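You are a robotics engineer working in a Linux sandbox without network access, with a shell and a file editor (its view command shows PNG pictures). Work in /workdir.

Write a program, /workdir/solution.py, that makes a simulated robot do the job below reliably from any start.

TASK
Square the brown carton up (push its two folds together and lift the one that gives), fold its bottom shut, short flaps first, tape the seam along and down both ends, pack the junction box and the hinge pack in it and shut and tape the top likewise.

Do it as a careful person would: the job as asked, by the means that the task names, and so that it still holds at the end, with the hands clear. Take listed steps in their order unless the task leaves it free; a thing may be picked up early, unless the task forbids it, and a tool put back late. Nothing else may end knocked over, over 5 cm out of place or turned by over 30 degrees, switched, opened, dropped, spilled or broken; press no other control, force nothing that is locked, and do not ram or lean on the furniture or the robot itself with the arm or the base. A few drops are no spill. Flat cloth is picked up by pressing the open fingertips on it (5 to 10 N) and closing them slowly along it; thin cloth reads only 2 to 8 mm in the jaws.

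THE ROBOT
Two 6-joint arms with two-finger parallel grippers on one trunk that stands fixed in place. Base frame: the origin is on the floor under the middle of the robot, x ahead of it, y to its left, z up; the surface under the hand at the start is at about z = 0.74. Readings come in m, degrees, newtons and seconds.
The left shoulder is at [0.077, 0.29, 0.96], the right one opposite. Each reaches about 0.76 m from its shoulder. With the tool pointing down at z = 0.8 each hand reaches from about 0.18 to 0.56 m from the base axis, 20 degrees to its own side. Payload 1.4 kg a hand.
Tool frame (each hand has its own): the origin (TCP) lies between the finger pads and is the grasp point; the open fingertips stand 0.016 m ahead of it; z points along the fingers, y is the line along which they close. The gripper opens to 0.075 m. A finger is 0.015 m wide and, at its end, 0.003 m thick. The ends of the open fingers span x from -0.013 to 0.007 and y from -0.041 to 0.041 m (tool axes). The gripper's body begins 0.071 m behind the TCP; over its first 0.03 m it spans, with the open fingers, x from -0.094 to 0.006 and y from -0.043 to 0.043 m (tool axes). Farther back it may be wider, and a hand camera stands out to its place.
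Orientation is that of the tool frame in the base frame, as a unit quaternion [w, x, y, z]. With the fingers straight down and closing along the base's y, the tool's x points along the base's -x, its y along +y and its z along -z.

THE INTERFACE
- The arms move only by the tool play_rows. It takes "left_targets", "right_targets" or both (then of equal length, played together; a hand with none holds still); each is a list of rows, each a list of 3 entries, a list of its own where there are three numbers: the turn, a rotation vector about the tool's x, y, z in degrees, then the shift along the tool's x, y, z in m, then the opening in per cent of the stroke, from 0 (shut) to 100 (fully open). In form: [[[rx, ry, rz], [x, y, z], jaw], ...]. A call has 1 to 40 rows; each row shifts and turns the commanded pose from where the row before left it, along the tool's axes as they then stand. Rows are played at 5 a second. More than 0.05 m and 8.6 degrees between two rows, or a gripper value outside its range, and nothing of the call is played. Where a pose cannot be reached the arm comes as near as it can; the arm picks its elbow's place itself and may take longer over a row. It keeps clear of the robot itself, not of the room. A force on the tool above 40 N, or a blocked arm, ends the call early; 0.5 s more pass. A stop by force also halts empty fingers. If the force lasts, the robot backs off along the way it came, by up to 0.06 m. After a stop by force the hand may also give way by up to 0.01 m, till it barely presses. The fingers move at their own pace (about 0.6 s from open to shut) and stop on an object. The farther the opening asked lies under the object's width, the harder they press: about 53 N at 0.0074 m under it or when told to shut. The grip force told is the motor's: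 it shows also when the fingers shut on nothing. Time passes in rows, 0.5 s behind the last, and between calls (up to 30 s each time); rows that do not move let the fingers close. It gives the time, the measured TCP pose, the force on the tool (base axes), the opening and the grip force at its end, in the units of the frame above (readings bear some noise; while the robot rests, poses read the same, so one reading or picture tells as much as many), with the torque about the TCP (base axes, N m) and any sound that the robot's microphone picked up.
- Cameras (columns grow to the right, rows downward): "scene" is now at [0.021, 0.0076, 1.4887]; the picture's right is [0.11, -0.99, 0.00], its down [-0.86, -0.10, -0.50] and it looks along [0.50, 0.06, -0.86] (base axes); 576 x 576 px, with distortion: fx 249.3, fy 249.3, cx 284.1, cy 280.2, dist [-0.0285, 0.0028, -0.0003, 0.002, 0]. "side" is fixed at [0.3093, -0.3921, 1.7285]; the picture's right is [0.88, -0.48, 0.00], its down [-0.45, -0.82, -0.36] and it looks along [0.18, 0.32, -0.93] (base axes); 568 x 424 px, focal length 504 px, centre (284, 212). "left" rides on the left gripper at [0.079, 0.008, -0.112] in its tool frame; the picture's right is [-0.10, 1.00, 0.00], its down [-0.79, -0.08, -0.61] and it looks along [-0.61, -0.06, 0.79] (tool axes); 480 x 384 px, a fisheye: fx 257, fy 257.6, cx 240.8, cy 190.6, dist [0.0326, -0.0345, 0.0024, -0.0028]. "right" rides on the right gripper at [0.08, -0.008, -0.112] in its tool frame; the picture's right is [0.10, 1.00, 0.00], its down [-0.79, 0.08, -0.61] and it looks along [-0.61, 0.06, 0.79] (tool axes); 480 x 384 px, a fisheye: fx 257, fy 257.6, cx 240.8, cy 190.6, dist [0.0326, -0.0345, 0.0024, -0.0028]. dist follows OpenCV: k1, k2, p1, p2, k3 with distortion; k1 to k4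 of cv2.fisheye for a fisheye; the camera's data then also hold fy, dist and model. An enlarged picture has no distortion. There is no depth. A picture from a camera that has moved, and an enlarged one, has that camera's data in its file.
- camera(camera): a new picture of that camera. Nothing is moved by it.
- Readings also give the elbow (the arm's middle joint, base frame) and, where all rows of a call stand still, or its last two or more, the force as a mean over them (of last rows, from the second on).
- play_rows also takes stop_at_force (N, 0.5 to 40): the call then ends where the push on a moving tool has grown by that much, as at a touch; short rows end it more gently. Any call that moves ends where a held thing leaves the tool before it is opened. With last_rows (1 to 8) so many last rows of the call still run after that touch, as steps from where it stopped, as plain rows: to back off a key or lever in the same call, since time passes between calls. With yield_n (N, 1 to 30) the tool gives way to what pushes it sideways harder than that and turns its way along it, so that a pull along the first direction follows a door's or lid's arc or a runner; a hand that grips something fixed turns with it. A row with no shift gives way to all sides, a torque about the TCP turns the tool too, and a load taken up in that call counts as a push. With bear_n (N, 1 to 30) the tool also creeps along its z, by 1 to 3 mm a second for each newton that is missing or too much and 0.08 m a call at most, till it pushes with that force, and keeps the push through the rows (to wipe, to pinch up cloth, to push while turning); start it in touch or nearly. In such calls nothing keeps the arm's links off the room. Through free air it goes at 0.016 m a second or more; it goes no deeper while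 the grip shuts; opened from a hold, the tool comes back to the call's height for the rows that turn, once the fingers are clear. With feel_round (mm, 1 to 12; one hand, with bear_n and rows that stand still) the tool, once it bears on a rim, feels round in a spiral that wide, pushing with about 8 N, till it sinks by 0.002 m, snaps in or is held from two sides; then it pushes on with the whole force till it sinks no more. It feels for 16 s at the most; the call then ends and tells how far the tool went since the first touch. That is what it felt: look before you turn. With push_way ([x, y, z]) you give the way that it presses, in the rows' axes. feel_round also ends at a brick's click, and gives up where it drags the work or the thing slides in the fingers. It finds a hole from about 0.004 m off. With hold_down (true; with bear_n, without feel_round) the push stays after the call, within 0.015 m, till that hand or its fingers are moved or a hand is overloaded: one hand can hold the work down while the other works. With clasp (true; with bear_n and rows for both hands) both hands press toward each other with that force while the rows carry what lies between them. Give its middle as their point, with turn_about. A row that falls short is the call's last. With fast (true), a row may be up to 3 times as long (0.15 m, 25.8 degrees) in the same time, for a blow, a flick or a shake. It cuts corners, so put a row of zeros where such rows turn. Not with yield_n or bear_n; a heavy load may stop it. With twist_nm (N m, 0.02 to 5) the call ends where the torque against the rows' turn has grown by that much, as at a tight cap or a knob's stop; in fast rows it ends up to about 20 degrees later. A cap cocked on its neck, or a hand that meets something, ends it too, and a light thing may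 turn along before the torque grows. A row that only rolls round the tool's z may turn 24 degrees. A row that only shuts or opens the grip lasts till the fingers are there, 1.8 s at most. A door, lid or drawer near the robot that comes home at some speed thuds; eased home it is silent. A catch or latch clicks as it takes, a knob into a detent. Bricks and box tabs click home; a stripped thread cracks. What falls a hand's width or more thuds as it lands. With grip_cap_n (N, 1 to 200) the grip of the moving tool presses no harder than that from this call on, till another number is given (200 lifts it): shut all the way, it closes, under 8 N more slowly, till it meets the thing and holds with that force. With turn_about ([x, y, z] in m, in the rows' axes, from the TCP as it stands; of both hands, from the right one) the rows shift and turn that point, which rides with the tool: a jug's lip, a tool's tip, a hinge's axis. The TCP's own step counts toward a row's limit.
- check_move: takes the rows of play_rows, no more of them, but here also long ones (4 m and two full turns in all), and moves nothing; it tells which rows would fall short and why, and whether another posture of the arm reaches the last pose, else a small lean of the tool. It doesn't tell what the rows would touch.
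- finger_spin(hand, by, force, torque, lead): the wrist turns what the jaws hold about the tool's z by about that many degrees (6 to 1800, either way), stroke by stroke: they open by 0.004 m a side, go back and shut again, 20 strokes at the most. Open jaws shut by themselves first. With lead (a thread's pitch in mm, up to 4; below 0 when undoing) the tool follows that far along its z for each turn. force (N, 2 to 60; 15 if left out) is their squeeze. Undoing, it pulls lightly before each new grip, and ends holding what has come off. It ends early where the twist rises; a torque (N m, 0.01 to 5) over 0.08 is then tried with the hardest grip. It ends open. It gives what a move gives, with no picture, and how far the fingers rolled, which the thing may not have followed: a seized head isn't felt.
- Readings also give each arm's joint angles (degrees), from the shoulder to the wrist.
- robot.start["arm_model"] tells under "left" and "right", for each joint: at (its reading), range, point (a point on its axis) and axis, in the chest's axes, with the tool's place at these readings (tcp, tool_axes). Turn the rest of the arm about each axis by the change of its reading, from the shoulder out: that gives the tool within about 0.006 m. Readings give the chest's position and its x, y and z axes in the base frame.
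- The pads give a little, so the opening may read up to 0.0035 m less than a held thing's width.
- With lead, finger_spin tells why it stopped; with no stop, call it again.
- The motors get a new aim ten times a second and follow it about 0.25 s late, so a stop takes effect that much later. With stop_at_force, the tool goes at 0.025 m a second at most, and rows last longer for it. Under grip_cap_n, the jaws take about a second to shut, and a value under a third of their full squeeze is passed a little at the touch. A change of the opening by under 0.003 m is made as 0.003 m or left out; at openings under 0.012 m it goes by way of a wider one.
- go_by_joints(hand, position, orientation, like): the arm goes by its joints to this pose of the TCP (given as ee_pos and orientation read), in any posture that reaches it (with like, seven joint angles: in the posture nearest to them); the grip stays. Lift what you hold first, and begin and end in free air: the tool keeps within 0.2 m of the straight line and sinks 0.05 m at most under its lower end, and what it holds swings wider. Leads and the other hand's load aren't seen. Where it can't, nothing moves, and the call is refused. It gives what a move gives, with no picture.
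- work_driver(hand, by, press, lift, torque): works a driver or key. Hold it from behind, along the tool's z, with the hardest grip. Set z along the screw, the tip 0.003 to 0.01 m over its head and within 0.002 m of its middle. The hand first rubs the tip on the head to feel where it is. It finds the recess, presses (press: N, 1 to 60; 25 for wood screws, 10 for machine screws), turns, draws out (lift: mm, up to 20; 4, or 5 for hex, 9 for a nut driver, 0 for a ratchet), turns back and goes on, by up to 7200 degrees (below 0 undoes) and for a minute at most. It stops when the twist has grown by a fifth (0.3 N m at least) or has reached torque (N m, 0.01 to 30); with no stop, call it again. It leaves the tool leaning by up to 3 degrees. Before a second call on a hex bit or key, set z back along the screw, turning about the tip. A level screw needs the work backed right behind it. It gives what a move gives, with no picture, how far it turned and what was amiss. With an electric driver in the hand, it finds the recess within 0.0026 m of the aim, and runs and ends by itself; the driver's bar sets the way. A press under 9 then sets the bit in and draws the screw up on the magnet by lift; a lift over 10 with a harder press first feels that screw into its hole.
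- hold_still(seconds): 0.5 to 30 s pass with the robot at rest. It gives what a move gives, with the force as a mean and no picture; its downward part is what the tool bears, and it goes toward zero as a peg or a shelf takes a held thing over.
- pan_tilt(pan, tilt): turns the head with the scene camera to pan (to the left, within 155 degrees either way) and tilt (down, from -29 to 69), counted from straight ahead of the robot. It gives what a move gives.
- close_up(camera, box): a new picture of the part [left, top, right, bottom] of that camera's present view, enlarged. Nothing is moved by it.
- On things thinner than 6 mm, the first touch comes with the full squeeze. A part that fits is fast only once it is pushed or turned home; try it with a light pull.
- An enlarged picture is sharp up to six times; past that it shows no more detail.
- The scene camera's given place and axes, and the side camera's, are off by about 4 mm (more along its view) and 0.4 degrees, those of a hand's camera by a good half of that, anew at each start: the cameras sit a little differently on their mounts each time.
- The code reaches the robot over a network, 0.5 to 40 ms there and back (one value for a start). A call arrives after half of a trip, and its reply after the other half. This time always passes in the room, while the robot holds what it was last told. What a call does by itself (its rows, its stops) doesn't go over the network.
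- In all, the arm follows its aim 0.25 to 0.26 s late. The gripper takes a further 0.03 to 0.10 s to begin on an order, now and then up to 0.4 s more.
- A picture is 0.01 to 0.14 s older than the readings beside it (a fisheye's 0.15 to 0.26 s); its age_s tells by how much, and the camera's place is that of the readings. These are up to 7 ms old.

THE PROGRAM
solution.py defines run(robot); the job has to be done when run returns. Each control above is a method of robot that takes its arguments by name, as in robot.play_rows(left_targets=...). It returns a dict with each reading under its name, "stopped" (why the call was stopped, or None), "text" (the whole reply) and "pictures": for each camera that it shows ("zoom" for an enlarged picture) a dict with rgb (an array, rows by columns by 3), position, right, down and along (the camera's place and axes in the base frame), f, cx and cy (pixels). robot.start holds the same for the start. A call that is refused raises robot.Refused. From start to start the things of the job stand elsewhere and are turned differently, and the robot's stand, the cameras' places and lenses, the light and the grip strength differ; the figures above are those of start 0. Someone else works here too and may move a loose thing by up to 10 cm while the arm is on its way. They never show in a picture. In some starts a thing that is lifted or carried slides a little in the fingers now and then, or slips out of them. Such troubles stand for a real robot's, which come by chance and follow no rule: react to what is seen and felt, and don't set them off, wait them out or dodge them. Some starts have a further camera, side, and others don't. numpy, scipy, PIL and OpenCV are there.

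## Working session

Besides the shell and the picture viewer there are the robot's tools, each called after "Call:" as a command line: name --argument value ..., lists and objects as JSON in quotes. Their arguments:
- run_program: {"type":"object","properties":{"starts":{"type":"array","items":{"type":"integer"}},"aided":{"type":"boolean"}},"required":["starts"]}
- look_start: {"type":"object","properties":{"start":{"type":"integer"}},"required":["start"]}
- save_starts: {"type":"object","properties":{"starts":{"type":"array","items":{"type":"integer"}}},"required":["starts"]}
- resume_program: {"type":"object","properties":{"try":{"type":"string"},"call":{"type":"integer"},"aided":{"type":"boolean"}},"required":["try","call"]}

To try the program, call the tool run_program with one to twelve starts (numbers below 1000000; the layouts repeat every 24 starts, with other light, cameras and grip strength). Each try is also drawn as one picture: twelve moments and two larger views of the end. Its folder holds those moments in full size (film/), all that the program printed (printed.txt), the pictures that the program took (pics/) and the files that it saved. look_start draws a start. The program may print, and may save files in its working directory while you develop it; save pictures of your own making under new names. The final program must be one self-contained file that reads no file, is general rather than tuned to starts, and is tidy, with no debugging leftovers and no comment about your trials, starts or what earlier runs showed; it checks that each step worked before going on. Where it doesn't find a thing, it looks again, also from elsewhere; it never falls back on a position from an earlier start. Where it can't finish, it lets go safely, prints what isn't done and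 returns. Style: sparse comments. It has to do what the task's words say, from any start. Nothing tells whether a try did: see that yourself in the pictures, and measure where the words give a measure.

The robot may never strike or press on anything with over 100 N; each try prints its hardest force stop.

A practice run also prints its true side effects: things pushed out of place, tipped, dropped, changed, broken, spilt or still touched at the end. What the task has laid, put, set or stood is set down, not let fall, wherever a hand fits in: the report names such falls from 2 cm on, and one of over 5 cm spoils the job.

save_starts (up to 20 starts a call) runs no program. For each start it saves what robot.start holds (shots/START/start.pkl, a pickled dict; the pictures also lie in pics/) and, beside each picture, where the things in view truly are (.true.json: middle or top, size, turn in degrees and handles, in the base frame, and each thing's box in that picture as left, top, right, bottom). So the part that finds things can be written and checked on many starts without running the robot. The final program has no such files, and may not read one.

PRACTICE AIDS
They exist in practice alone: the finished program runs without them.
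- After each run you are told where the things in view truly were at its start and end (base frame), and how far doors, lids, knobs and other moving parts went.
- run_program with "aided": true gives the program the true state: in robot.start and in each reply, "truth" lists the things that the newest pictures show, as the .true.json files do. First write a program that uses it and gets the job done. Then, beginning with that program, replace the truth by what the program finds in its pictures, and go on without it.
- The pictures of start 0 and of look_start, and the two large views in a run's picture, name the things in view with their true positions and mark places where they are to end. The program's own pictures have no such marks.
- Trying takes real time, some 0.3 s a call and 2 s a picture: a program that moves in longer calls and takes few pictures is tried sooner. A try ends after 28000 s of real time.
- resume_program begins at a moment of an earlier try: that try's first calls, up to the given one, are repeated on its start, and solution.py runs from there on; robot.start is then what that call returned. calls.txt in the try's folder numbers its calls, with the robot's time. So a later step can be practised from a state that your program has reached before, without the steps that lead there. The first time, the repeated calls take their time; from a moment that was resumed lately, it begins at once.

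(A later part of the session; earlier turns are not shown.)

Call:
run_program --starts '[96,97,98,99,100,101,102,103,104,105,106,107]' --aided true

```text
start 96: the program ran to its end; ended at 77 s after 61 calls; force stops 0; side effects: none; picture: runs/126_start96/film.png
truly, at the start (base frame, m): brown carton middle [0.459, -0.116, 0.745], turned -97.0 degrees; junction box middle [0.461, 0.146, 0.764], turned 44.0 degrees; brown carton inside top [0.42, -0.111, 0.817], turned -97.0 degrees; hinge pack middle [0.564, 0.109, 0.76], turned 101.0 degrees; brown carton back bottom flap middle [0.361, -0.245, 0.754], turned to 0.0 degrees (shut 90.0, open 0.0); brown carton front bottom flap middle [0.378, -0.106, 0.745], turned to 0.0 degrees (shut 90.0, open 0.0); brown carton left bottom flap middle [0.386, -0.077, 0.752], turned to 0.0 degrees (shut 90.0, open 0.0); brown carton back wall middle [0.442, -0.255, 0.754], turned to 178.0 degrees (shut 90.0, open 0.0); brown carton left wall middle [0.463, -0.086, 0.752], turned to 2.0 degrees (shut 90.0, open 0.0); brown carton back top flap middle [0.522, -0.265, 0.754], turned to 0.0 degrees (shut 90.0, open 0.0); brown carton front top flap middle [0.54, -0.126, 0.745], turned to 0.0 degrees (shut 90.0, open 0.0); brown carton left top flap middle [0.54, -0.096, 0.752], turned to 0.0 degrees (shut 90.0, open 0.0); red tape gun middle [0.483, -0.47, 0.772], turned -24.0 degrees
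truly, at the end (base frame, m): brown carton middle [0.459, -0.116, 0.745], turned -97.0 degrees; junction box middle [0.461, 0.146, 0.764], turned 44.0 degrees; brown carton inside top [0.42, -0.111, 0.817], turned -97.0 degrees; hinge pack middle [0.564, 0.109, 0.76], turned 101.0 degrees; brown carton right bottom flap middle [0.361, -0.275, 0.748], turned to -0.0 degrees (shut 90.0, open 0.0); brown carton back bottom flap middle [0.361, -0.245, 0.754], turned to 0.0 degrees (shut 90.0, open 0.0); brown carton back wall middle [0.442, -0.255, 0.754], turned to 178.0 degrees (shut 90.0, open 0.0); brown carton back top flap middle [0.522, -0.265, 0.754], turned to 0.0 degrees (shut 90.0, open 0.0); red tape gun middle [0.483, -0.47, 0.772], turned -24.0 degrees; brown carton front bottom flap middle [0.378, -0.106, 0.745], turned to 0.0 degrees (shut 90.0, open 0.0); brown carton left bottom flap middle [0.386, -0.077, 0.752], turned to 0.0 degrees (shut 90.0, open 0.0); brown carton left wall middle [0.463, -0.086, 0.752], turned to 2.0 degrees (shut 90.0, open 0.0); brown carton front top flap middle [0.54, -0.126, 0.745], turned to 0.0 degrees (shut 90.0, open 0.0); brown carton left top flap middle [0.54, -0.096, 0.752], turned to 0.0 degrees (shut 90.0, open 0.0)
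truly, parts that move: brown carton back bottom flap turns from 90 (shut) to 0 (open) degrees: 0 at the start, 0 to 0 on the way, 0 at the end; brown carton front bottom flap turns from 90 (shut) to 0 (open) degrees: 0 at the start, 0 to 0 on the way, 0 at the end; brown carton left bottom flap turns from 90 (shut) to 0 (open) degrees: 0 at the start, 0 to 0 on the way, 0 at the end; brown carton back wall turns from 90 (shut) to 0 (open) degrees: 178 at the start, 178 to 178 on the way, 178 at the end; brown carton left wall turns from 90 (shut) to 0 (open) degrees: 2 at the start, 2 to 2 on the way, 2 at the end; brown carton back top flap turns from 90 (shut) to 0 (open) degrees: 0 at the start, 0 to 0 on the way, 0 at the end; brown carton front top flap turns from 90 (shut) to 0 (open) degrees: 0 at the start, 0 to 0 on the way, 0 at the end; brown carton left top flap turns from 90 (shut) to 0 (open) degrees: 0 at the start, 0 to 0 on the way, 0 at the end

start 97: the program ran to its end; ended at 1089 s after 629 calls; force stops 0; side effects: none; picture: runs/126_start97/film.png
truly, at the start (base frame, m): brown carton middle [0.501, -0.046, 0.736], turned -9.0 degrees; junction box middle [0.414, 0.223, 0.756], turned 120.0 degrees; brown carton inside top [0.495, -0.085, 0.808], turned -9.0 degrees; hinge pack middle [0.539, 0.303, 0.752], turned -166.0 degrees
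truly, at the end (base frame, m): brown carton middle [0.396, -0.023, 0.782], turned 78.0 degrees; junction box middle [0.421, -0.064, 0.763], turned -102.0 degrees; brown carton inside top [0.466, -0.039, 0.742], turned 78.0 degrees; hinge pack middle [0.493, -0.091, 0.759], turned -101.0 degrees
truly, parts that move: brown carton left top flap turns from 90 (shut) to 0 (open) degrees: 0 at the start, -4.7 to 94.9 on the way, 90 at the end; brown carton front top flap turns from 90 (shut) to 0 (open) degrees: 0 at the start, -2.6 to 90.4 on the way, 90.3 at the end; brown carton left bottom flap turns from 90 (shut) to 0 (open) degrees: 0 at the start, 0 to 99.3 on the way, 89.7 at the end; brown carton left wall turns from 90 (shut) to 0 (open) degrees: 2 at the start, 2 to 135 on the way, 88.2 at the end; brown carton front bottom flap turns from 90 (shut) to 0 (open) degrees: 0 at the start, 0 to 90.3 on the way, 90 at the end; brown carton back bottom flap turns from 90 (shut) to 0 (open) degrees: 0 at the start, -39.4 to 90.4 on the way, 90 at the end; brown carton back top flap turns from 90 (shut) to 0 (open) degrees: 0 at the start, -13.9 to 90.3 on the way, 90.3 at the end; brown carton right top flap turns from 90 (shut) to 0 (open) degrees: -0 at the start, -0 to 151.7 on the way, 90 at the end

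start 98: the program ran to its end; ended at 1132 s after 643 calls; force stops 0; side effects: none; picture: runs/126_start98/film.png
truly, at the start (base frame, m): brown carton middle [0.451, -0.108, 0.75], turned -91.0 degrees; junction box middle [0.464, 0.092, 0.769], turned -3.0 degrees; brown carton inside top [0.411, -0.108, 0.822], turned -91.0 degrees; hinge pack middle [0.573, 0.054, 0.765], turned 57.0 degrees; brown carton front bottom flap middle [0.37, -0.107, 0.75], turned to 0.0 degrees (shut 90.0, open 0.0); brown carton left bottom flap middle [0.374, -0.077, 0.756], turned to 0.0 degrees (shut 90.0, open 0.0); brown carton back bottom flap middle [0.368, -0.247, 0.759], turned to 0.0 degrees (shut 90.0, open 0.0); brown carton left wall middle [0.451, -0.078, 0.756], turned to 2.0 degrees (shut 90.0, open 0.0); brown carton back wall middle [0.449, -0.248, 0.759], turned to 178.0 degrees (shut 90.0, open 0.0); brown carton left top flap middle [0.529, -0.079, 0.756], turned to 0.0 degrees (shut 90.0, open 0.0); brown carton front top flap middle [0.532, -0.109, 0.75], turned to 0.0 degrees (shut 90.0, open 0.0); brown carton back top flap middle [0.53, -0.249, 0.759], turned to 0.0 degrees (shut 90.0, open 0.0); red tape gun middle [0.415, -0.498, 0.777], turned 11.0 degrees
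truly, at the end (base frame, m): brown carton middle [0.404, -0.007, 0.796], turned 64.0 degrees; junction box middle [0.419, -0.053, 0.776], turned 63.0 degrees; brown carton inside top [0.469, -0.038, 0.756], turned 64.0 degrees; hinge pack middle [0.493, -0.084, 0.772], turned 66.0 degrees; red tape gun middle [0.473, -0.498, 0.777], turned 13.0 degrees
truly, parts that move: brown carton front bottom flap turns from 90 (shut) to 0 (open) degrees: 0 at the start, -0.1 to 90.4 on the way, 90 at the end; brown carton left bottom flap turns from 90 (shut) to 0 (open) degrees: 0 at the start, 0 to 102.5 on the way, 89.7 at the end; brown carton back bottom flap turns from 90 (shut) to 0 (open) degrees: 0 at the start, -29.9 to 90.4 on the way, 90 at the end; brown carton left wall turns from 90 (shut) to 0 (open) degrees: 2 at the start, 2 to 135 on the way, 87.3 at the end; brown carton back wall turns from 90 (shut) to 0 (open) degrees: 178 at the start, 45 to 178 on the way, 92.7 at the end; brown carton left top flap turns from 90 (shut) to 0 (open) degrees: 0 at the start, -3 to 100.6 on the way, 90 at the end; brown carton front top flap turns from 90 (shut) to 0 (open) degrees: 0 at the start, -4.3 to 90.4 on the way, 90.3 at the end; brown carton back top flap turns from 90 (shut) to 0 (open) degrees: 0 at the start, -13.9 to 90.4 on the way, 90.3 at the end

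start 99: the program ran to its end; ended at 1240 s after 713 calls; force stops 0; side effects: none; picture: runs/126_start99/film.png
truly, at the start (base frame, m): brown carton middle [0.521, -0.123, 0.732], turned -80.0 degrees; junction box middle [0.492, 0.115, 0.752], turned 33.0 degrees; brown carton inside top [0.482, -0.13, 0.804], turned -80.0 degrees; hinge pack middle [0.594, 0.157, 0.748], turned -89.0 degrees; brown carton left bottom flap middle [0.44, -0.107, 0.739], turned to 0.0 degrees (shut 90.0, open 0.0); brown carton front bottom flap middle [0.441, -0.137, 0.732], turned to 0.0 degrees (shut 90.0, open 0.0); brown carton back bottom flap middle [0.466, -0.275, 0.741], turned to 0.0 degrees (shut 90.0, open 0.0); brown carton left wall middle [0.516, -0.093, 0.739], turned to 2.0 degrees (shut 90.0, open 0.0); brown carton back wall middle [0.546, -0.261, 0.741], turned to 178.0 degrees (shut 90.0, open 0.0); brown carton left top flap middle [0.592, -0.08, 0.739], turned to 0.0 degrees (shut 90.0, open 0.0); brown carton front top flap middle [0.601, -0.109, 0.732], turned to 0.0 degrees (shut 90.0, open 0.0); brown carton back top flap middle [0.626, -0.246, 0.741], turned to 0.0 degrees (shut 90.0, open 0.0); red tape gun middle [0.562, -0.5, 0.76], turned -12.0 degrees
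truly, at the end (base frame, m): brown carton middle [0.413, -0.024, 0.778], turned 70.0 degrees; junction box middle [0.432, -0.071, 0.764], turned 69.0 degrees; brown carton inside top [0.48, -0.049, 0.738], turned 70.0 degrees; hinge pack middle [0.509, -0.087, 0.754], turned 72.0 degrees
truly, parts that move: brown carton left bottom flap turns from 90 (shut) to 0 (open) degrees: 0 at the start, 0 to 98.5 on the way, 89.7 at the end; brown carton front bottom flap turns from 90 (shut) to 0 (open) degrees: 0 at the start, -2.5 to 90.4 on the way, 90 at the end; brown carton back bottom flap turns from 90 (shut) to 0 (open) degrees: 0 at the start, -39.4 to 90.4 on the way, 90 at the end; brown carton left wall turns from 90 (shut) to 0 (open) degrees: 2 at the start, 2 to 135 on the way, 89.1 at the end; brown carton back wall turns from 90 (shut) to 0 (open) degrees: 178 at the start, 45 to 178 on the way, 90.9 at the end; brown carton left top flap turns from 90 (shut) to 0 (open) degrees: 0 at the start, -1.4 to 104.7 on the way, 90 at the end; brown carton front top flap turns from 90 (shut) to 0 (open) degrees: 0 at the start, -0.4 to 90.4 on the way, 90.3 at the end; brown carton back top flap turns from 90 (shut) to 0 (open) degrees: 0 at the start, -3.8 to 90.3 on the way, 90.3 at the end

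start 100: the program ran to its end; ended at 1089 s after 626 calls; force stops 0; side effects: none; picture: runs/126_start100/film.png
truly, at the start (base frame, m): brown carton middle [0.497, -0.076, 0.75], turned -59.0 degrees; junction box middle [0.411, 0.196, 0.769], turned -165.0 degrees; brown carton inside top [0.463, -0.096, 0.822], turned -59.0 degrees; hinge pack middle [0.579, 0.193, 0.765], turned -120.0 degrees; red tape gun middle [0.558, -0.368, 0.777], turned -9.0 degrees; brown carton back bottom flap middle [0.499, -0.238, 0.759], turned to 0.0 degrees (shut 90.0, open 0.0)
truly, at the end (base frame, m): brown carton middle [0.372, -0.032, 0.796], turned 82.0 degrees; junction box middle [0.401, -0.071, 0.776], turned -99.0 degrees; brown carton inside top [0.443, -0.043, 0.756], turned 82.0 degrees; hinge pack middle [0.474, -0.088, 0.772], turned 83.0 degrees
truly, parts that move: brown carton back bottom flap turns from 90 (shut) to 0 (open) degrees: 0 at the start, -38.4 to 90.4 on the way, 90 at the end; brown carton back wall turns from 90 (shut) to 0 (open) degrees: 178 at the start, 45 to 178 on the way, 91.8 at the end; brown carton front bottom flap turns from 90 (shut) to 0 (open) degrees: 0 at the start, 0 to 90.3 on the way, 90 at the end; brown carton left top flap turns from 90 (shut) to 0 (open) degrees: 0 at the start, -4.6 to 101.3 on the way, 90 at the end; brown carton left wall turns from 90 (shut) to 0 (open) degrees: 2 at the start, 2 to 135 on the way, 88.2 at the end; brown carton left bottom flap turns from 90 (shut) to 0 (open) degrees: 0 at the start, 0 to 97.3 on the way, 89.7 at the end; brown carton front top flap turns from 90 (shut) to 0 (open) degrees: 0 at the start, -2.3 to 90.4 on the way, 90.3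 at the end; brown carton back top flap turns from 90 (shut) to 0 (open) degrees: 0 at the start, -3.3 to 90.3 on the way, 90.3 at the end

start 101: the program ran to its end; ended at 1043 s after 596 calls; force stops 0; side effects: none; picture: runs/126_start101/film.png
truly, at the start (base frame, m): brown carton middle [0.451, -0.142, 0.743], turned -101.0 degrees; junction box middle [0.484, 0.085, 0.762], turned 159.0 degrees; brown carton inside top [0.412, -0.134, 0.814], turned -101.0 degrees; hinge pack middle [0.627, 0.098, 0.758], turned -151.0 degrees; brown carton back bottom flap middle [0.343, -0.263, 0.751], turned to 0.0 degrees (shut 90.0, open 0.0); brown carton front bottom flap middle [0.371, -0.126, 0.743], turned to 0.0 degrees (shut 90.0, open 0.0); brown carton left bottom flap middle [0.381, -0.097, 0.749], turned to 0.0 degrees (shut 90.0, open 0.0); brown carton back wall middle [0.423, -0.279, 0.751], turned to 178.0 degrees (shut 90.0, open 0.0); brown carton left wall middle [0.457, -0.113, 0.749], turned to 2.0 degrees (shut 90.0, open 0.0); brown carton back top flap middle [0.503, -0.295, 0.751], turned to 0.0 degrees (shut 90.0, open 0.0); brown carton front top flap middle [0.531, -0.158, 0.743], turned to 0.0 degrees (shut 90.0, open 0.0); brown carton left top flap middle [0.533, -0.128, 0.749], turned to 0.0 degrees (shut 90.0, open 0.0); red tape gun middle [0.431, -0.527, 0.77], turned -1.0 degrees
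truly, at the end (base frame, m): brown carton middle [0.405, -0.004, 0.788], turned 62.0 degrees; junction box middle [0.421, -0.052, 0.769], turned -121.0 degrees; brown carton inside top [0.468, -0.038, 0.749], turned 62.0 degrees; hinge pack middle [0.485, -0.086, 0.765], turned -116.0 degrees; red tape gun middle [0.439, -0.533, 0.77], turned -1.0 degrees
truly, parts that move: brown carton back bottom flap turns from 90 (shut) to 0 (open) degrees: 0 at the start, -27.9 to 90.4 on the way, 90 at the end; brown carton front bottom flap turns from 90 (shut) to 0 (open) degrees: 0 at the start, -0.2 to 90.4 on the way, 90 at the end; brown carton left bottom flap turns from 90 (shut) to 0 (open) degrees: 0 at the start, 0 to 104.3 on the way, 89.7 at the end; brown carton back wall turns from 90 (shut) to 0 (open) degrees: 178 at the start, 45 to 178 on the way, 91.8 at the end; brown carton left wall turns from 90 (shut) to 0 (open) degrees: 2 at the start, 2 to 135 on the way, 88.2 at the end; brown carton back top flap turns from 90 (shut) to 0 (open) degrees: 0 at the start, -3 to 90.4 on the way, 90.3 at the end; brown carton front top flap turns from 90 (shut) to 0 (open) degrees: 0 at the start, -5.7 to 90.4 on the way, 90.3 at the end; brown carton left top flap turns from 90 (shut) to 0 (open) degrees: 0 at the start, -3 to 106.3 on the way, 90 at the end

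start 102: the program ran to its end; ended at 1123 s after 628 calls; force stops 1, the hardest at 40 N; side effects: none; picture: runs/126_start102/film.png
truly, at the start (base frame, m): brown carton middle [0.535, -0.228, 0.745], turned -124.0 degrees; junction box middle [0.564, -0.003, 0.764], turned -119.0 degrees; brown carton inside top [0.502, -0.206, 0.816], turned -124.0 degrees; hinge pack middle [0.673, -0.049, 0.76], turned -93.0 degrees; brown carton back bottom flap middle [0.389, -0.299, 0.753], turned to 0.0 degrees (shut 90.0, open 0.0); brown carton right bottom flap middle [0.376, -0.326, 0.747], turned to -0.0 degrees (shut 90.0, open 0.0); brown carton back wall middle [0.457, -0.344, 0.753], turned to 178.0 degrees (shut 90.0, open 0.0); brown carton front bottom flap middle [0.467, -0.183, 0.745], turned to 0.0 degrees (shut 90.0, open 0.0); brown carton left bottom flap middle [0.487, -0.16, 0.751], turned to 0.0 degrees (shut 90.0, open 0.0); brown carton left wall middle [0.551, -0.202, 0.751], turned to 2.0 degrees (shut 90.0, open 0.0); brown carton back top flap middle [0.525, -0.389, 0.753], turned to 0.0 degrees (shut 90.0, open 0.0); brown carton front top flap middle [0.602, -0.272, 0.745], turned to 0.0 degrees (shut 90.0, open 0.0); brown carton left top flap middle [0.616, -0.245, 0.751], turned to 0.0 degrees (shut 90.0, open 0.0)
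truly, at the end (base frame, m): brown carton middle [0.422, -0.024, 0.79], turned 64.0 degrees; junction box middle [0.441, -0.068, 0.771], turned -117.0 degrees; brown carton inside top [0.487, -0.055, 0.751], turned 64.0 degrees; hinge pack middle [0.508, -0.081, 0.766], turned 66.0 degrees
truly, parts that move: brown carton back bottom flap turns from 90 (shut) to 0 (open) degrees: 0 at the start, -25 to 90.4 on the way, 90 at the end; brown carton right bottom flap turns from 90 (shut) to 0 (open) degrees: -0 at the start, -0.1 to 153.8 on the way, 89.7 at the end; brown carton back wall turns from 90 (shut) to 0 (open) degrees: 178 at the start, 45 to 178 on the way, 92.6 at the end; brown carton front bottom flap turns from 90 (shut) to 0 (open) degrees: 0 at the start, 0 to 90.4 on the way, 90 at the end; brown carton left bottom flap turns from 90 (shut) to 0 (open) degrees: 0 at the start, 0 to 97.3 on the way, 89.7 at the end; brown carton left wall turns from 90 (shut) to 0 (open) degrees: 2 at the start, 2 to 135 on the way, 87.4 at the end; brown carton back top flap turns from 90 (shut) to 0 (open) degrees: 0 at the start, -3.6 to 90.4 on the way, 90.3 at the end; brown carton front top flap turns from 90 (shut) to 0 (open) degrees: 0 at the start, -0.4 to 90.4 on the way, 90.3 at the end

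start 103: the program ran to its end; ended at 1005 s after 551 calls; force stops 0; side effects: none; picture: runs/126_start103/film.png
truly, at the start (base frame, m): brown carton middle [0.485, -0.274, 0.732], turned -92.0 degrees; junction box middle [0.453, -0.063, 0.751], turned 105.0 degrees; brown carton inside top [0.445, -0.272, 0.804], turned -92.0 degrees; hinge pack middle [0.606, -0.019, 0.747], turned 84.0 degrees; brown carton left bottom flap middle [0.409, -0.241, 0.738], turned to 0.0 degrees (shut 90.0, open 0.0); brown carton front bottom flap middle [0.403, -0.271, 0.732], turned to 0.0 degrees (shut 90.0, open 0.0); brown carton back bottom flap middle [0.398, -0.41, 0.741], turned to 0.0 degrees (shut 90.0, open 0.0); brown carton left wall middle [0.486, -0.244, 0.738], turned to 2.0 degrees (shut 90.0, open 0.0); brown carton back wall middle [0.479, -0.414, 0.741], turned to 178.0 degrees (shut 90.0, open 0.0); brown carton left top flap middle [0.563, -0.247, 0.738], turned to 0.0 degrees (shut 90.0, open 0.0); brown carton front top flap middle [0.566, -0.277, 0.732], turned to 0.0 degrees (shut 90.0, open 0.0); brown carton back top flap middle [0.56, -0.417, 0.741], turned to 0.0 degrees (shut 90.0, open 0.0)
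truly, at the end (base frame, m): brown carton middle [0.522, -0.043, 0.777], turned -100.0 degrees; junction box middle [0.492, -0.003, 0.758], turned 80.0 degrees; brown carton inside top [0.451, -0.031, 0.738], turned -100.0 degrees; hinge pack middle [0.425, -0.003, 0.754], turned 81.0 degrees; brown carton left top flap middle [0.463, 0.033, 0.821], turned to 87.6 degrees (shut 90.0, open 0.0); brown carton back top flap middle [0.408, -0.025, 0.845], turned to 53.2 degrees (shut 90.0, open 0.0); brown carton left wall middle [0.469, 0.069, 0.777], turned to 89.0 degrees (shut 90.0, open 0.0); brown carton right top flap middle [0.439, -0.097, 0.819], turned to 90.8 degrees (shut 90.0, open 0.0); brown carton right wall middle [0.433, -0.132, 0.777], turned to 89.0 degrees (shut 90.0, open 0.0); brown carton front top flap middle [0.494, -0.038, 0.845], turned to 52.3 degrees (shut 90.0, open 0.0); brown carton back wall middle [0.38, -0.02, 0.777], turned to 91.0 degrees (shut 90.0, open 0.0); brown carton left bottom flap middle [0.463, 0.033, 0.736], turned to 89.7 degrees (shut 90.0, open 0.0); brown carton right bottom flap middle [0.439, -0.097, 0.736], turned to 89.7 degrees (shut 90.0, open 0.0); brown carton back bottom flap middle [0.415, -0.026, 0.732], turned to 90.0 degrees (shut 90.0, open 0.0); brown carton front bottom flap middle [0.487, -0.037, 0.732], turned to 90.0 degrees (shut 90.0, open 0.0)
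truly, parts that move: brown carton left bottom flap turns from 90 (shut) to 0 (open) degrees: 0 at the start, 0 to 99.7 on the way, 89.7 at the end; brown carton front bottom flap turns from 90 (shut) to 0 (open) degrees: 0 at the start, -2.5 to 90.4 on the way, 90 at the end; brown carton back bottom flap turns from 90 (shut) to 0 (open) degrees: 0 at the start, -33.6 to 90.4 on the way, 90 at the end; brown carton left wall turns from 90 (shut) to 0 (open) degrees: 2 at the start, 2 to 135 on the way, 89 at the end; brown carton back wall turns from 90 (shut) to 0 (open) degrees: 178 at the start, 45 to 178 on the way, 91 at the end; brown carton left top flap turns from 90 (shut) to 0 (open) degrees: 0 at the start, -1.9 to 104.4 on the way, 87.6 at the end; brown carton front top flap turns from 90 (shut) to 0 (open) degrees: 0 at the start, -5.3 to 90.3 on the way, 52.3 at the end; brown carton back top flap turns from 90 (shut) to 0 (open) degrees: 0 at the start, -2 to 90.4 on the way, 53.2 at the end

start 104: the program ran to its end; ended at 1030 s after 600 calls; force stops 0; side effects: none; picture: runs/126_start104/film.png
truly, at the start (base frame, m): brown carton middle [0.415, 0.121, 0.737], turned -33.0 degrees; junction box middle [0.337, 0.323, 0.756], turned -11.0 degrees; brown carton inside top [0.393, 0.088, 0.808], turned -33.0 degrees; hinge pack middle [0.438, 0.363, 0.752], turned -83.0 degrees; brown carton left bottom flap middle [0.347, 0.073, 0.743], turned to 0.0 degrees (shut 90.0, open 0.0); brown carton front bottom flap middle [0.37, 0.053, 0.737], turned to 0.0 degrees (shut 90.0, open 0.0); brown carton left wall middle [0.389, 0.137, 0.743], turned to 2.0 degrees (shut 90.0, open 0.0); brown carton back bottom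 flap middle [0.486, -0.024, 0.745], turned to 0.0 degrees (shut 90.0, open 0.0); brown carton back wall middle [0.531, 0.044, 0.745], turned to 178.0 degrees (shut 90.0, open 0.0); brown carton left top flap middle [0.432, 0.202, 0.743], turned to 0.0 degrees (shut 90.0, open 0.0); brown carton front top flap middle [0.459, 0.189, 0.737], turned to 0.0 degrees (shut 90.0, open 0.0); brown carton back top flap middle [0.576, 0.111, 0.745], turned to 0.0 degrees (shut 90.0, open 0.0); red tape gun middle [0.572, -0.28, 0.764], turned 27.0 degrees
truly, at the end (base frame, m): brown carton middle [0.402, 0.034, 0.782], turned 69.0 degrees; junction box middle [0.429, 0.002, 0.762], turned 76.0 degrees; brown carton inside top [0.468, 0.008, 0.743], turned 69.0 degrees; hinge pack middle [0.494, -0.031, 0.759], turned 70.0 degrees
truly, parts that move: brown carton left bottom flap turns from 90 (shut) to 0 (open) degrees: 0 at the start, 0 to 99.3 on the way, 89.7 at the end; brown carton front bottom flap turns from 90 (shut) to 0 (open) degrees: 0 at the start, -0.4 to 90.4 on the way, 90 at the end; brown carton left wall turns from 90 (shut) to 0 (open) degrees: 2 at the start, 2 to 135 on the way, 89 at the end; brown carton back bottom flap turns from 90 (shut) to 0 (open) degrees: 0 at the start, -38.6 to 90.4 on the way, 90 at the end; brown carton back wall turns from 90 (shut) to 0 (open) degrees: 178 at the start, 45 to 178 on the way, 91 at the end; brown carton left top flap turns from 90 (shut) to 0 (open) degrees: 0 at the start, -2.6 to 97 on the way, 90 at the end; brown carton front top flap turns from 90 (shut) to 0 (open) degrees: 0 at the start, -0.5 to 90.4 on the way, 90.3 at the end; brown carton back top flap turns from 90 (shut) to 0 (open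) degrees: 0 at the start, -15.8 to 90.4 on the way, 90.3 at the end

start 105: the program ran to its end; ended at 1159 s after 666 calls; force stops 0; side effects: none; picture: runs/126_start105/film.png
truly, at the start (base frame, m): junction box middle [0.472, 0.145, 0.752], turned 92.0 degrees; brown carton inside top [0.461, -0.028, 0.805], turned -104.0 degrees; hinge pack middle [0.566, 0.19, 0.748], turned -95.0 degrees; brown carton back bottom flap middle [0.387, -0.154, 0.742], turned to 0.0 degrees (shut 90.0, open 0.0); brown carton right bottom flap middle [0.384, -0.184, 0.736], turned to -0.0 degrees (shut 90.0, open 0.0); brown carton front bottom flap middle [0.421, -0.018, 0.733], turned to 0.0 degrees (shut 90.0, open 0.0); brown carton back wall middle [0.466, -0.174, 0.742], turned to 178.0 degrees (shut 90.0, open 0.0); brown carton left bottom flap middle [0.432, 0.01, 0.74], turned to 0.0 degrees (shut 90.0, open 0.0); brown carton left wall middle [0.507, -0.009, 0.74], turned to 2.0 degrees (shut 90.0, open 0.0); brown carton back top flap middle [0.545, -0.193, 0.742], turned to 0.0 degrees (shut 90.0, open 0.0); brown carton front top flap middle [0.579, -0.057, 0.733], turned to 0.0 degrees (shut 90.0, open 0.0); brown carton left top flap middle [0.582, -0.027, 0.74], turned to 0.0 degrees (shut 90.0, open 0.0)
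truly, at the end (base frame, m): brown carton middle [0.391, -0.024, 0.779], turned 75.0 degrees; junction box middle [0.414, -0.066, 0.759], turned -105.0 degrees; brown carton inside top [0.46, -0.043, 0.739], turned 75.0 degrees; hinge pack middle [0.486, -0.09, 0.756], turned 76.0 degrees
truly, parts that move: brown carton back bottom flap turns from 90 (shut) to 0 (open) degrees: 0 at the start, -33.5 to 90.4 on the way, 90 at the end; brown carton right bottom flap turns from 90 (shut) to 0 (open) degrees: -0 at the start, -0.1 to 154.8 on the way, 89.7 at the end; brown carton front bottom flap turns from 90 (shut) to 0 (open) degrees: 0 at the start, -0.7 to 90.4 on the way, 90 at the end; brown carton back wall turns from 90 (shut) to 0 (open) degrees: 178 at the start, 45 to 178 on the way, 91.6 at the end; brown carton left bottom flap turns from 90 (shut) to 0 (open) degrees: 0 at the start, 0 to 102 on the way, 89.7 at the end; brown carton left wall turns from 90 (shut) to 0 (open) degrees: 2 at the start, 2 to 135 on the way, 88.4 at the end; brown carton back top flap turns from 90 (shut) to 0 (open) degrees: 0 at the start, -15.2 to 90.4 on the way, 90.3 at the end; brown carton front top flap turns from 90 (shut) to 0 (open) degrees: 0 at the start, -3.6 to 90.4 on the way, 90.3 at the end

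start 106: the program ran to its end; ended at 1010 s after 580 calls; force stops 0; side effects: none; picture: runs/126_start106/film.png
truly, at the start (base frame, m): brown carton middle [0.485, -0.015, 0.738], turned -84.0 degrees; junction box middle [0.399, 0.188, 0.757], turned -84.0 degrees; brown carton inside top [0.446, -0.019, 0.809], turned -84.0 degrees; hinge pack middle [0.544, 0.283, 0.753], turned 23.0 degrees; red tape gun middle [0.555, -0.399, 0.765], turned 6.0 degrees; brown carton right bottom flap middle [0.425, -0.192, 0.74], turned to -0.0 degrees (shut 90.0, open 0.0); brown carton back bottom flap middle [0.418, -0.162, 0.747], turned to 0.0 degrees (shut 90.0, open 0.0); brown carton right wall middle [0.502, -0.184, 0.74], turned to 2.0 degrees (shut 90.0, open 0.0); brown carton back wall middle [0.499, -0.154, 0.747], turned to 178.0 degrees (shut 90.0, open 0.0)
truly, at the end (base frame, m): brown carton middle [0.405, -0.009, 0.783], turned 62.0 degrees; junction box middle [0.419, -0.054, 0.764], turned 60.0 degrees; brown carton inside top [0.468, -0.043, 0.744], turned 62.0 degrees; hinge pack middle [0.486, -0.096, 0.76], turned 61.0 degrees
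truly, parts that move: brown carton right bottom flap turns from 90 (shut) to 0 (open) degrees: -0 at the start, -0 to 153.3 on the way, 89.7 at the end; brown carton back bottom flap turns from 90 (shut) to 0 (open) degrees: 0 at the start, -39.4 to 90.4 on the way, 90 at the end; brown carton right wall turns from 90 (shut) to 0 (open) degrees: 2 at the start, 2 to 135 on the way, 87.3 at the end; brown carton back wall turns from 90 (shut) to 0 (open) degrees: 178 at the start, 45 to 178 on the way, 92.7 at the end; brown carton left wall turns from 90 (shut) to 0 (open) degrees: 2 at the start, 2 to 135 on the way, 87.3 at the end; brown carton left bottom flap turns from 90 (shut) to 0 (open) degrees: 0 at the start, 0 to 101.6 on the way, 89.7 at the end; brown carton front bottom flap turns from 90 (shut) to 0 (open) degrees: 0 at the start, -1.8 to 90.4 on the way, 90 at the end; brown carton left top flap turns from 90 (shut) to 0 (open) degrees: 0 at the start, -3.2 to 103.3 on the way, 90 at the end

start 107: the program ran to its end; ended at 1213 s after 694 calls; force stops 0; side effects: none; picture: runs/126_start107/film.png
truly, at the start (base frame, m): brown carton middle [0.356, -0.25, 0.747], turned -115.0 degrees; junction box middle [0.441, 0.071, 0.767], turned -9.0 degrees; brown carton inside top [0.32, -0.233, 0.819], turned -115.0 degrees; hinge pack middle [0.548, 0.014, 0.763], turned 42.0 degrees; brown carton front bottom flap middle [0.283, -0.216, 0.747], turned to 0.0 degrees (shut 90.0, open 0.0); brown carton back bottom flap middle [0.223, -0.342, 0.756], turned to 0.0 degrees (shut 90.0, open 0.0); brown carton left bottom flap middle [0.299, -0.19, 0.754], turned to 0.0 degrees (shut 90.0, open 0.0); brown carton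 back wall middle [0.297, -0.377, 0.756], turned to 178.0 degrees (shut 90.0, open 0.0); brown carton left wall middle [0.369, -0.223, 0.754], turned to 2.0 degrees (shut 90.0, open 0.0); brown carton front top flap middle [0.43, -0.285, 0.747], turned to 0.0 degrees (shut 90.0, open 0.0); brown carton left top flap middle [0.439, -0.256, 0.754], turned to 0.0 degrees (shut 90.0, open 0.0); brown carton back top flap middle [0.371, -0.411, 0.756], turned to 0.0 degrees (shut 90.0, open 0.0); red tape gun middle [0.371, -0.604, 0.775], turned -24.0 degrees; leaflet middle [0.698, -0.28, 0.878], turned -107.0 degrees
truly, at the end (base frame, m): brown carton middle [0.408, -0.009, 0.793], turned 64.0 degrees; junction box middle [0.42, -0.061, 0.774], turned 62.0 degrees; brown carton inside top [0.472, -0.04, 0.753], turned 64.0 degrees; hinge pack middle [0.49, -0.086, 0.77], turned 67.0 degrees; red tape gun middle [0.374, -0.614, 0.775], turned -26.0 degrees
truly, parts that move: brown carton front bottom flap turns from 90 (shut) to 0 (open) degrees: 0 at the start, -0.5 to 90.4 on the way, 90 at the end; brown carton back bottom flap turns from 90 (shut) to 0 (open) degrees: 0 at the start, -29.3 to 90.4 on the way, 90 at the end; brown carton left bottom flap turns from 90 (shut) to 0 (open) degrees: 0 at the start, 0 to 106.3 on the way, 89.7 at the end; brown carton back wall turns from 90 (shut) to 0 (open) degrees: 178 at the start, 45 to 178 on the way, 90.4 at the end; brown carton left wall turns from 90 (shut) to 0 (open) degrees: 2 at the start, 2 to 135 on the way, 89.6 at the end; brown carton front top flap turns from 90 (shut) to 0 (open) degrees: 0 at the start, -4.3 to 90.4 on the way, 90.3 at the end; brown carton left top flap turns from 90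 (shut) to 0 (open) degrees: 0 at the start, -3.6 to 98 on the way, 90 at the end; brown carton back top flap turns from 90 (shut) to 0 (open) degrees: 0 at the start, -10.9 to 90.4 on the way, 90.3 at the end
```

```bash
cd /workdir && ls src && wc -l src/*.py && for s in 96 97 98 99 100 101 102 103 104 105 106 107; do echo "== $s"; grep -E "HALT|!!|DONE" runs/126_start$s/out.txt | head -5; done; tail -30 runs/126_start96/out.txt
```

```text
bot.py
box.py
dev.py
eye.py
goods.py
job.py
kin.py
move.py
plan.py
shut.py
square.py
tape.py
turn.py
work.py
   134 src/bot.py
    30 src/box.py
   251 src/dev.py
   241 src/eye.py
   147 src/goods.py
   224 src/job.py
   149 src/kin.py
    78 src/move.py
   105 src/plan.py
   187 src/shut.py
   167 src/square.py
   208 src/tape.py
   165 src/turn.py
    31 src/work.py
  2117 total
== 96
<hinge pack 1.36> !! again junction box 1.2066330909729004
DONE find the things 46 54
!! again hinge pack 0.2803427577018738
!! moved hinge pack
HALT the hinge pack is not to be seen
== 97
DONE find the things 42 50
DONE square the carton 111 194
!! stopped stopped in row 8 (right hand): the held thing left the tool; the commanded pose is now the measured one
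!! recover stopped in row 8 (right hand):
DONE shut and tape the bottom 345 574
== 98
DONE find the things 42 51
DONE square the carton 116 211
DONE shut and tape the bottom 324 551
!! route left 3.6 -2
DONE turn the carton over 357 629
== 99
DONE find the things 42 50
!! stopped stopped in row 1 (left hand): the held thing left the tool; the commanded pose is now the measured one
!! recover stopped in row 1 (left hand): 
DONE square the carton 131 236
!! route left 2.2 -1
== 100
DONE find the things 42 49
DONE square the carton 95 165
DONE shut and tape the bottom 303 499
!! route left 3.3 -2
DONE turn the carton over 336 579
== 101
DONE find the things 42 51
DONE square the carton 110 196
DONE shut and tape the bottom 317 530
!! route left 4.0 -1
DONE turn the carton over 350 609
== 102
DONE find the things 42 50
!! stopped stopped in row 4 (right hand): the force on the tool passed its limit at 40 N (the readings are from after the stop); th
!! recover stopped in row 4 (right hand):
DONE square the carton 144 281
DONE shut and tape the bottom 351 620
== 103
DONE find the things 42 49
!! moved hinge pack
DONE square the carton 149 275
!! again carton 0.8496515
DONE shut and tape the bottom 361 611
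== 104
DONE find the things 42 51
DONE square the carton 110 190
DONE shut and tape the bottom 318 526
!! route left 2.8 -1
DONE turn the carton over 351 604
== 105
DONE find the things 42 50
DONE square the carton 110 193
!! stopped stopped in row 13 (right hand): the held thing left the tool; the commanded pose is now the measured one
!! recover stopped in row 13 (right hand)
!! moved tape gun
== 106
DONE find the things 42 51
DONE square the carton 95 169
DONE shut and tape the bottom 303 503
!! route left 3.0 0
DONE turn the carton over 336 581
== 107
DONE find the things 42 50
DONE square the carton 129 232
*thud !! stopped stopped in row 15 (right hand): the held thing left the tool; the commanded pose is now the measured one
!! recover stopped in row 15 (right hand)
!! moved tape gun
calib [279, 175, 261, 140, 160, 53, 244, 102, 210, 122, 63, 81, 73, 96, 43, 27, 256, 236, 91] [1.6 1. ] z 0.7432 [array([ 0.5, -0.1, -0.8, -1.5,  1.8, -4. ]), array([-0.6, -0.2, -0.2,  1.1, -0.1, -1.2])]
<hinge pack 1.36> !! again junction box 1.2066330909729004
<junction box 1.21> spot [ 0.475  -0.04    0.7432] [ 0.475  -0.04    0.7432]
DONE find the things 46 54
[47] see [ 0.45 -0.189] -98 err [-1 -3 0] [0 0 0] a 2/2 f [0 0 0 0]/[0 0 0 0]
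!! again hinge pack 0.2803427577018738
!! moved hinge pack
HALT the hinge pack is not to be seen
[60] see [ 0.45 -0.189] -98 err [ 0 -3 -1] [0 0 0] a 2/2 f [0 0 0 0]/[0 0 0 0]
```

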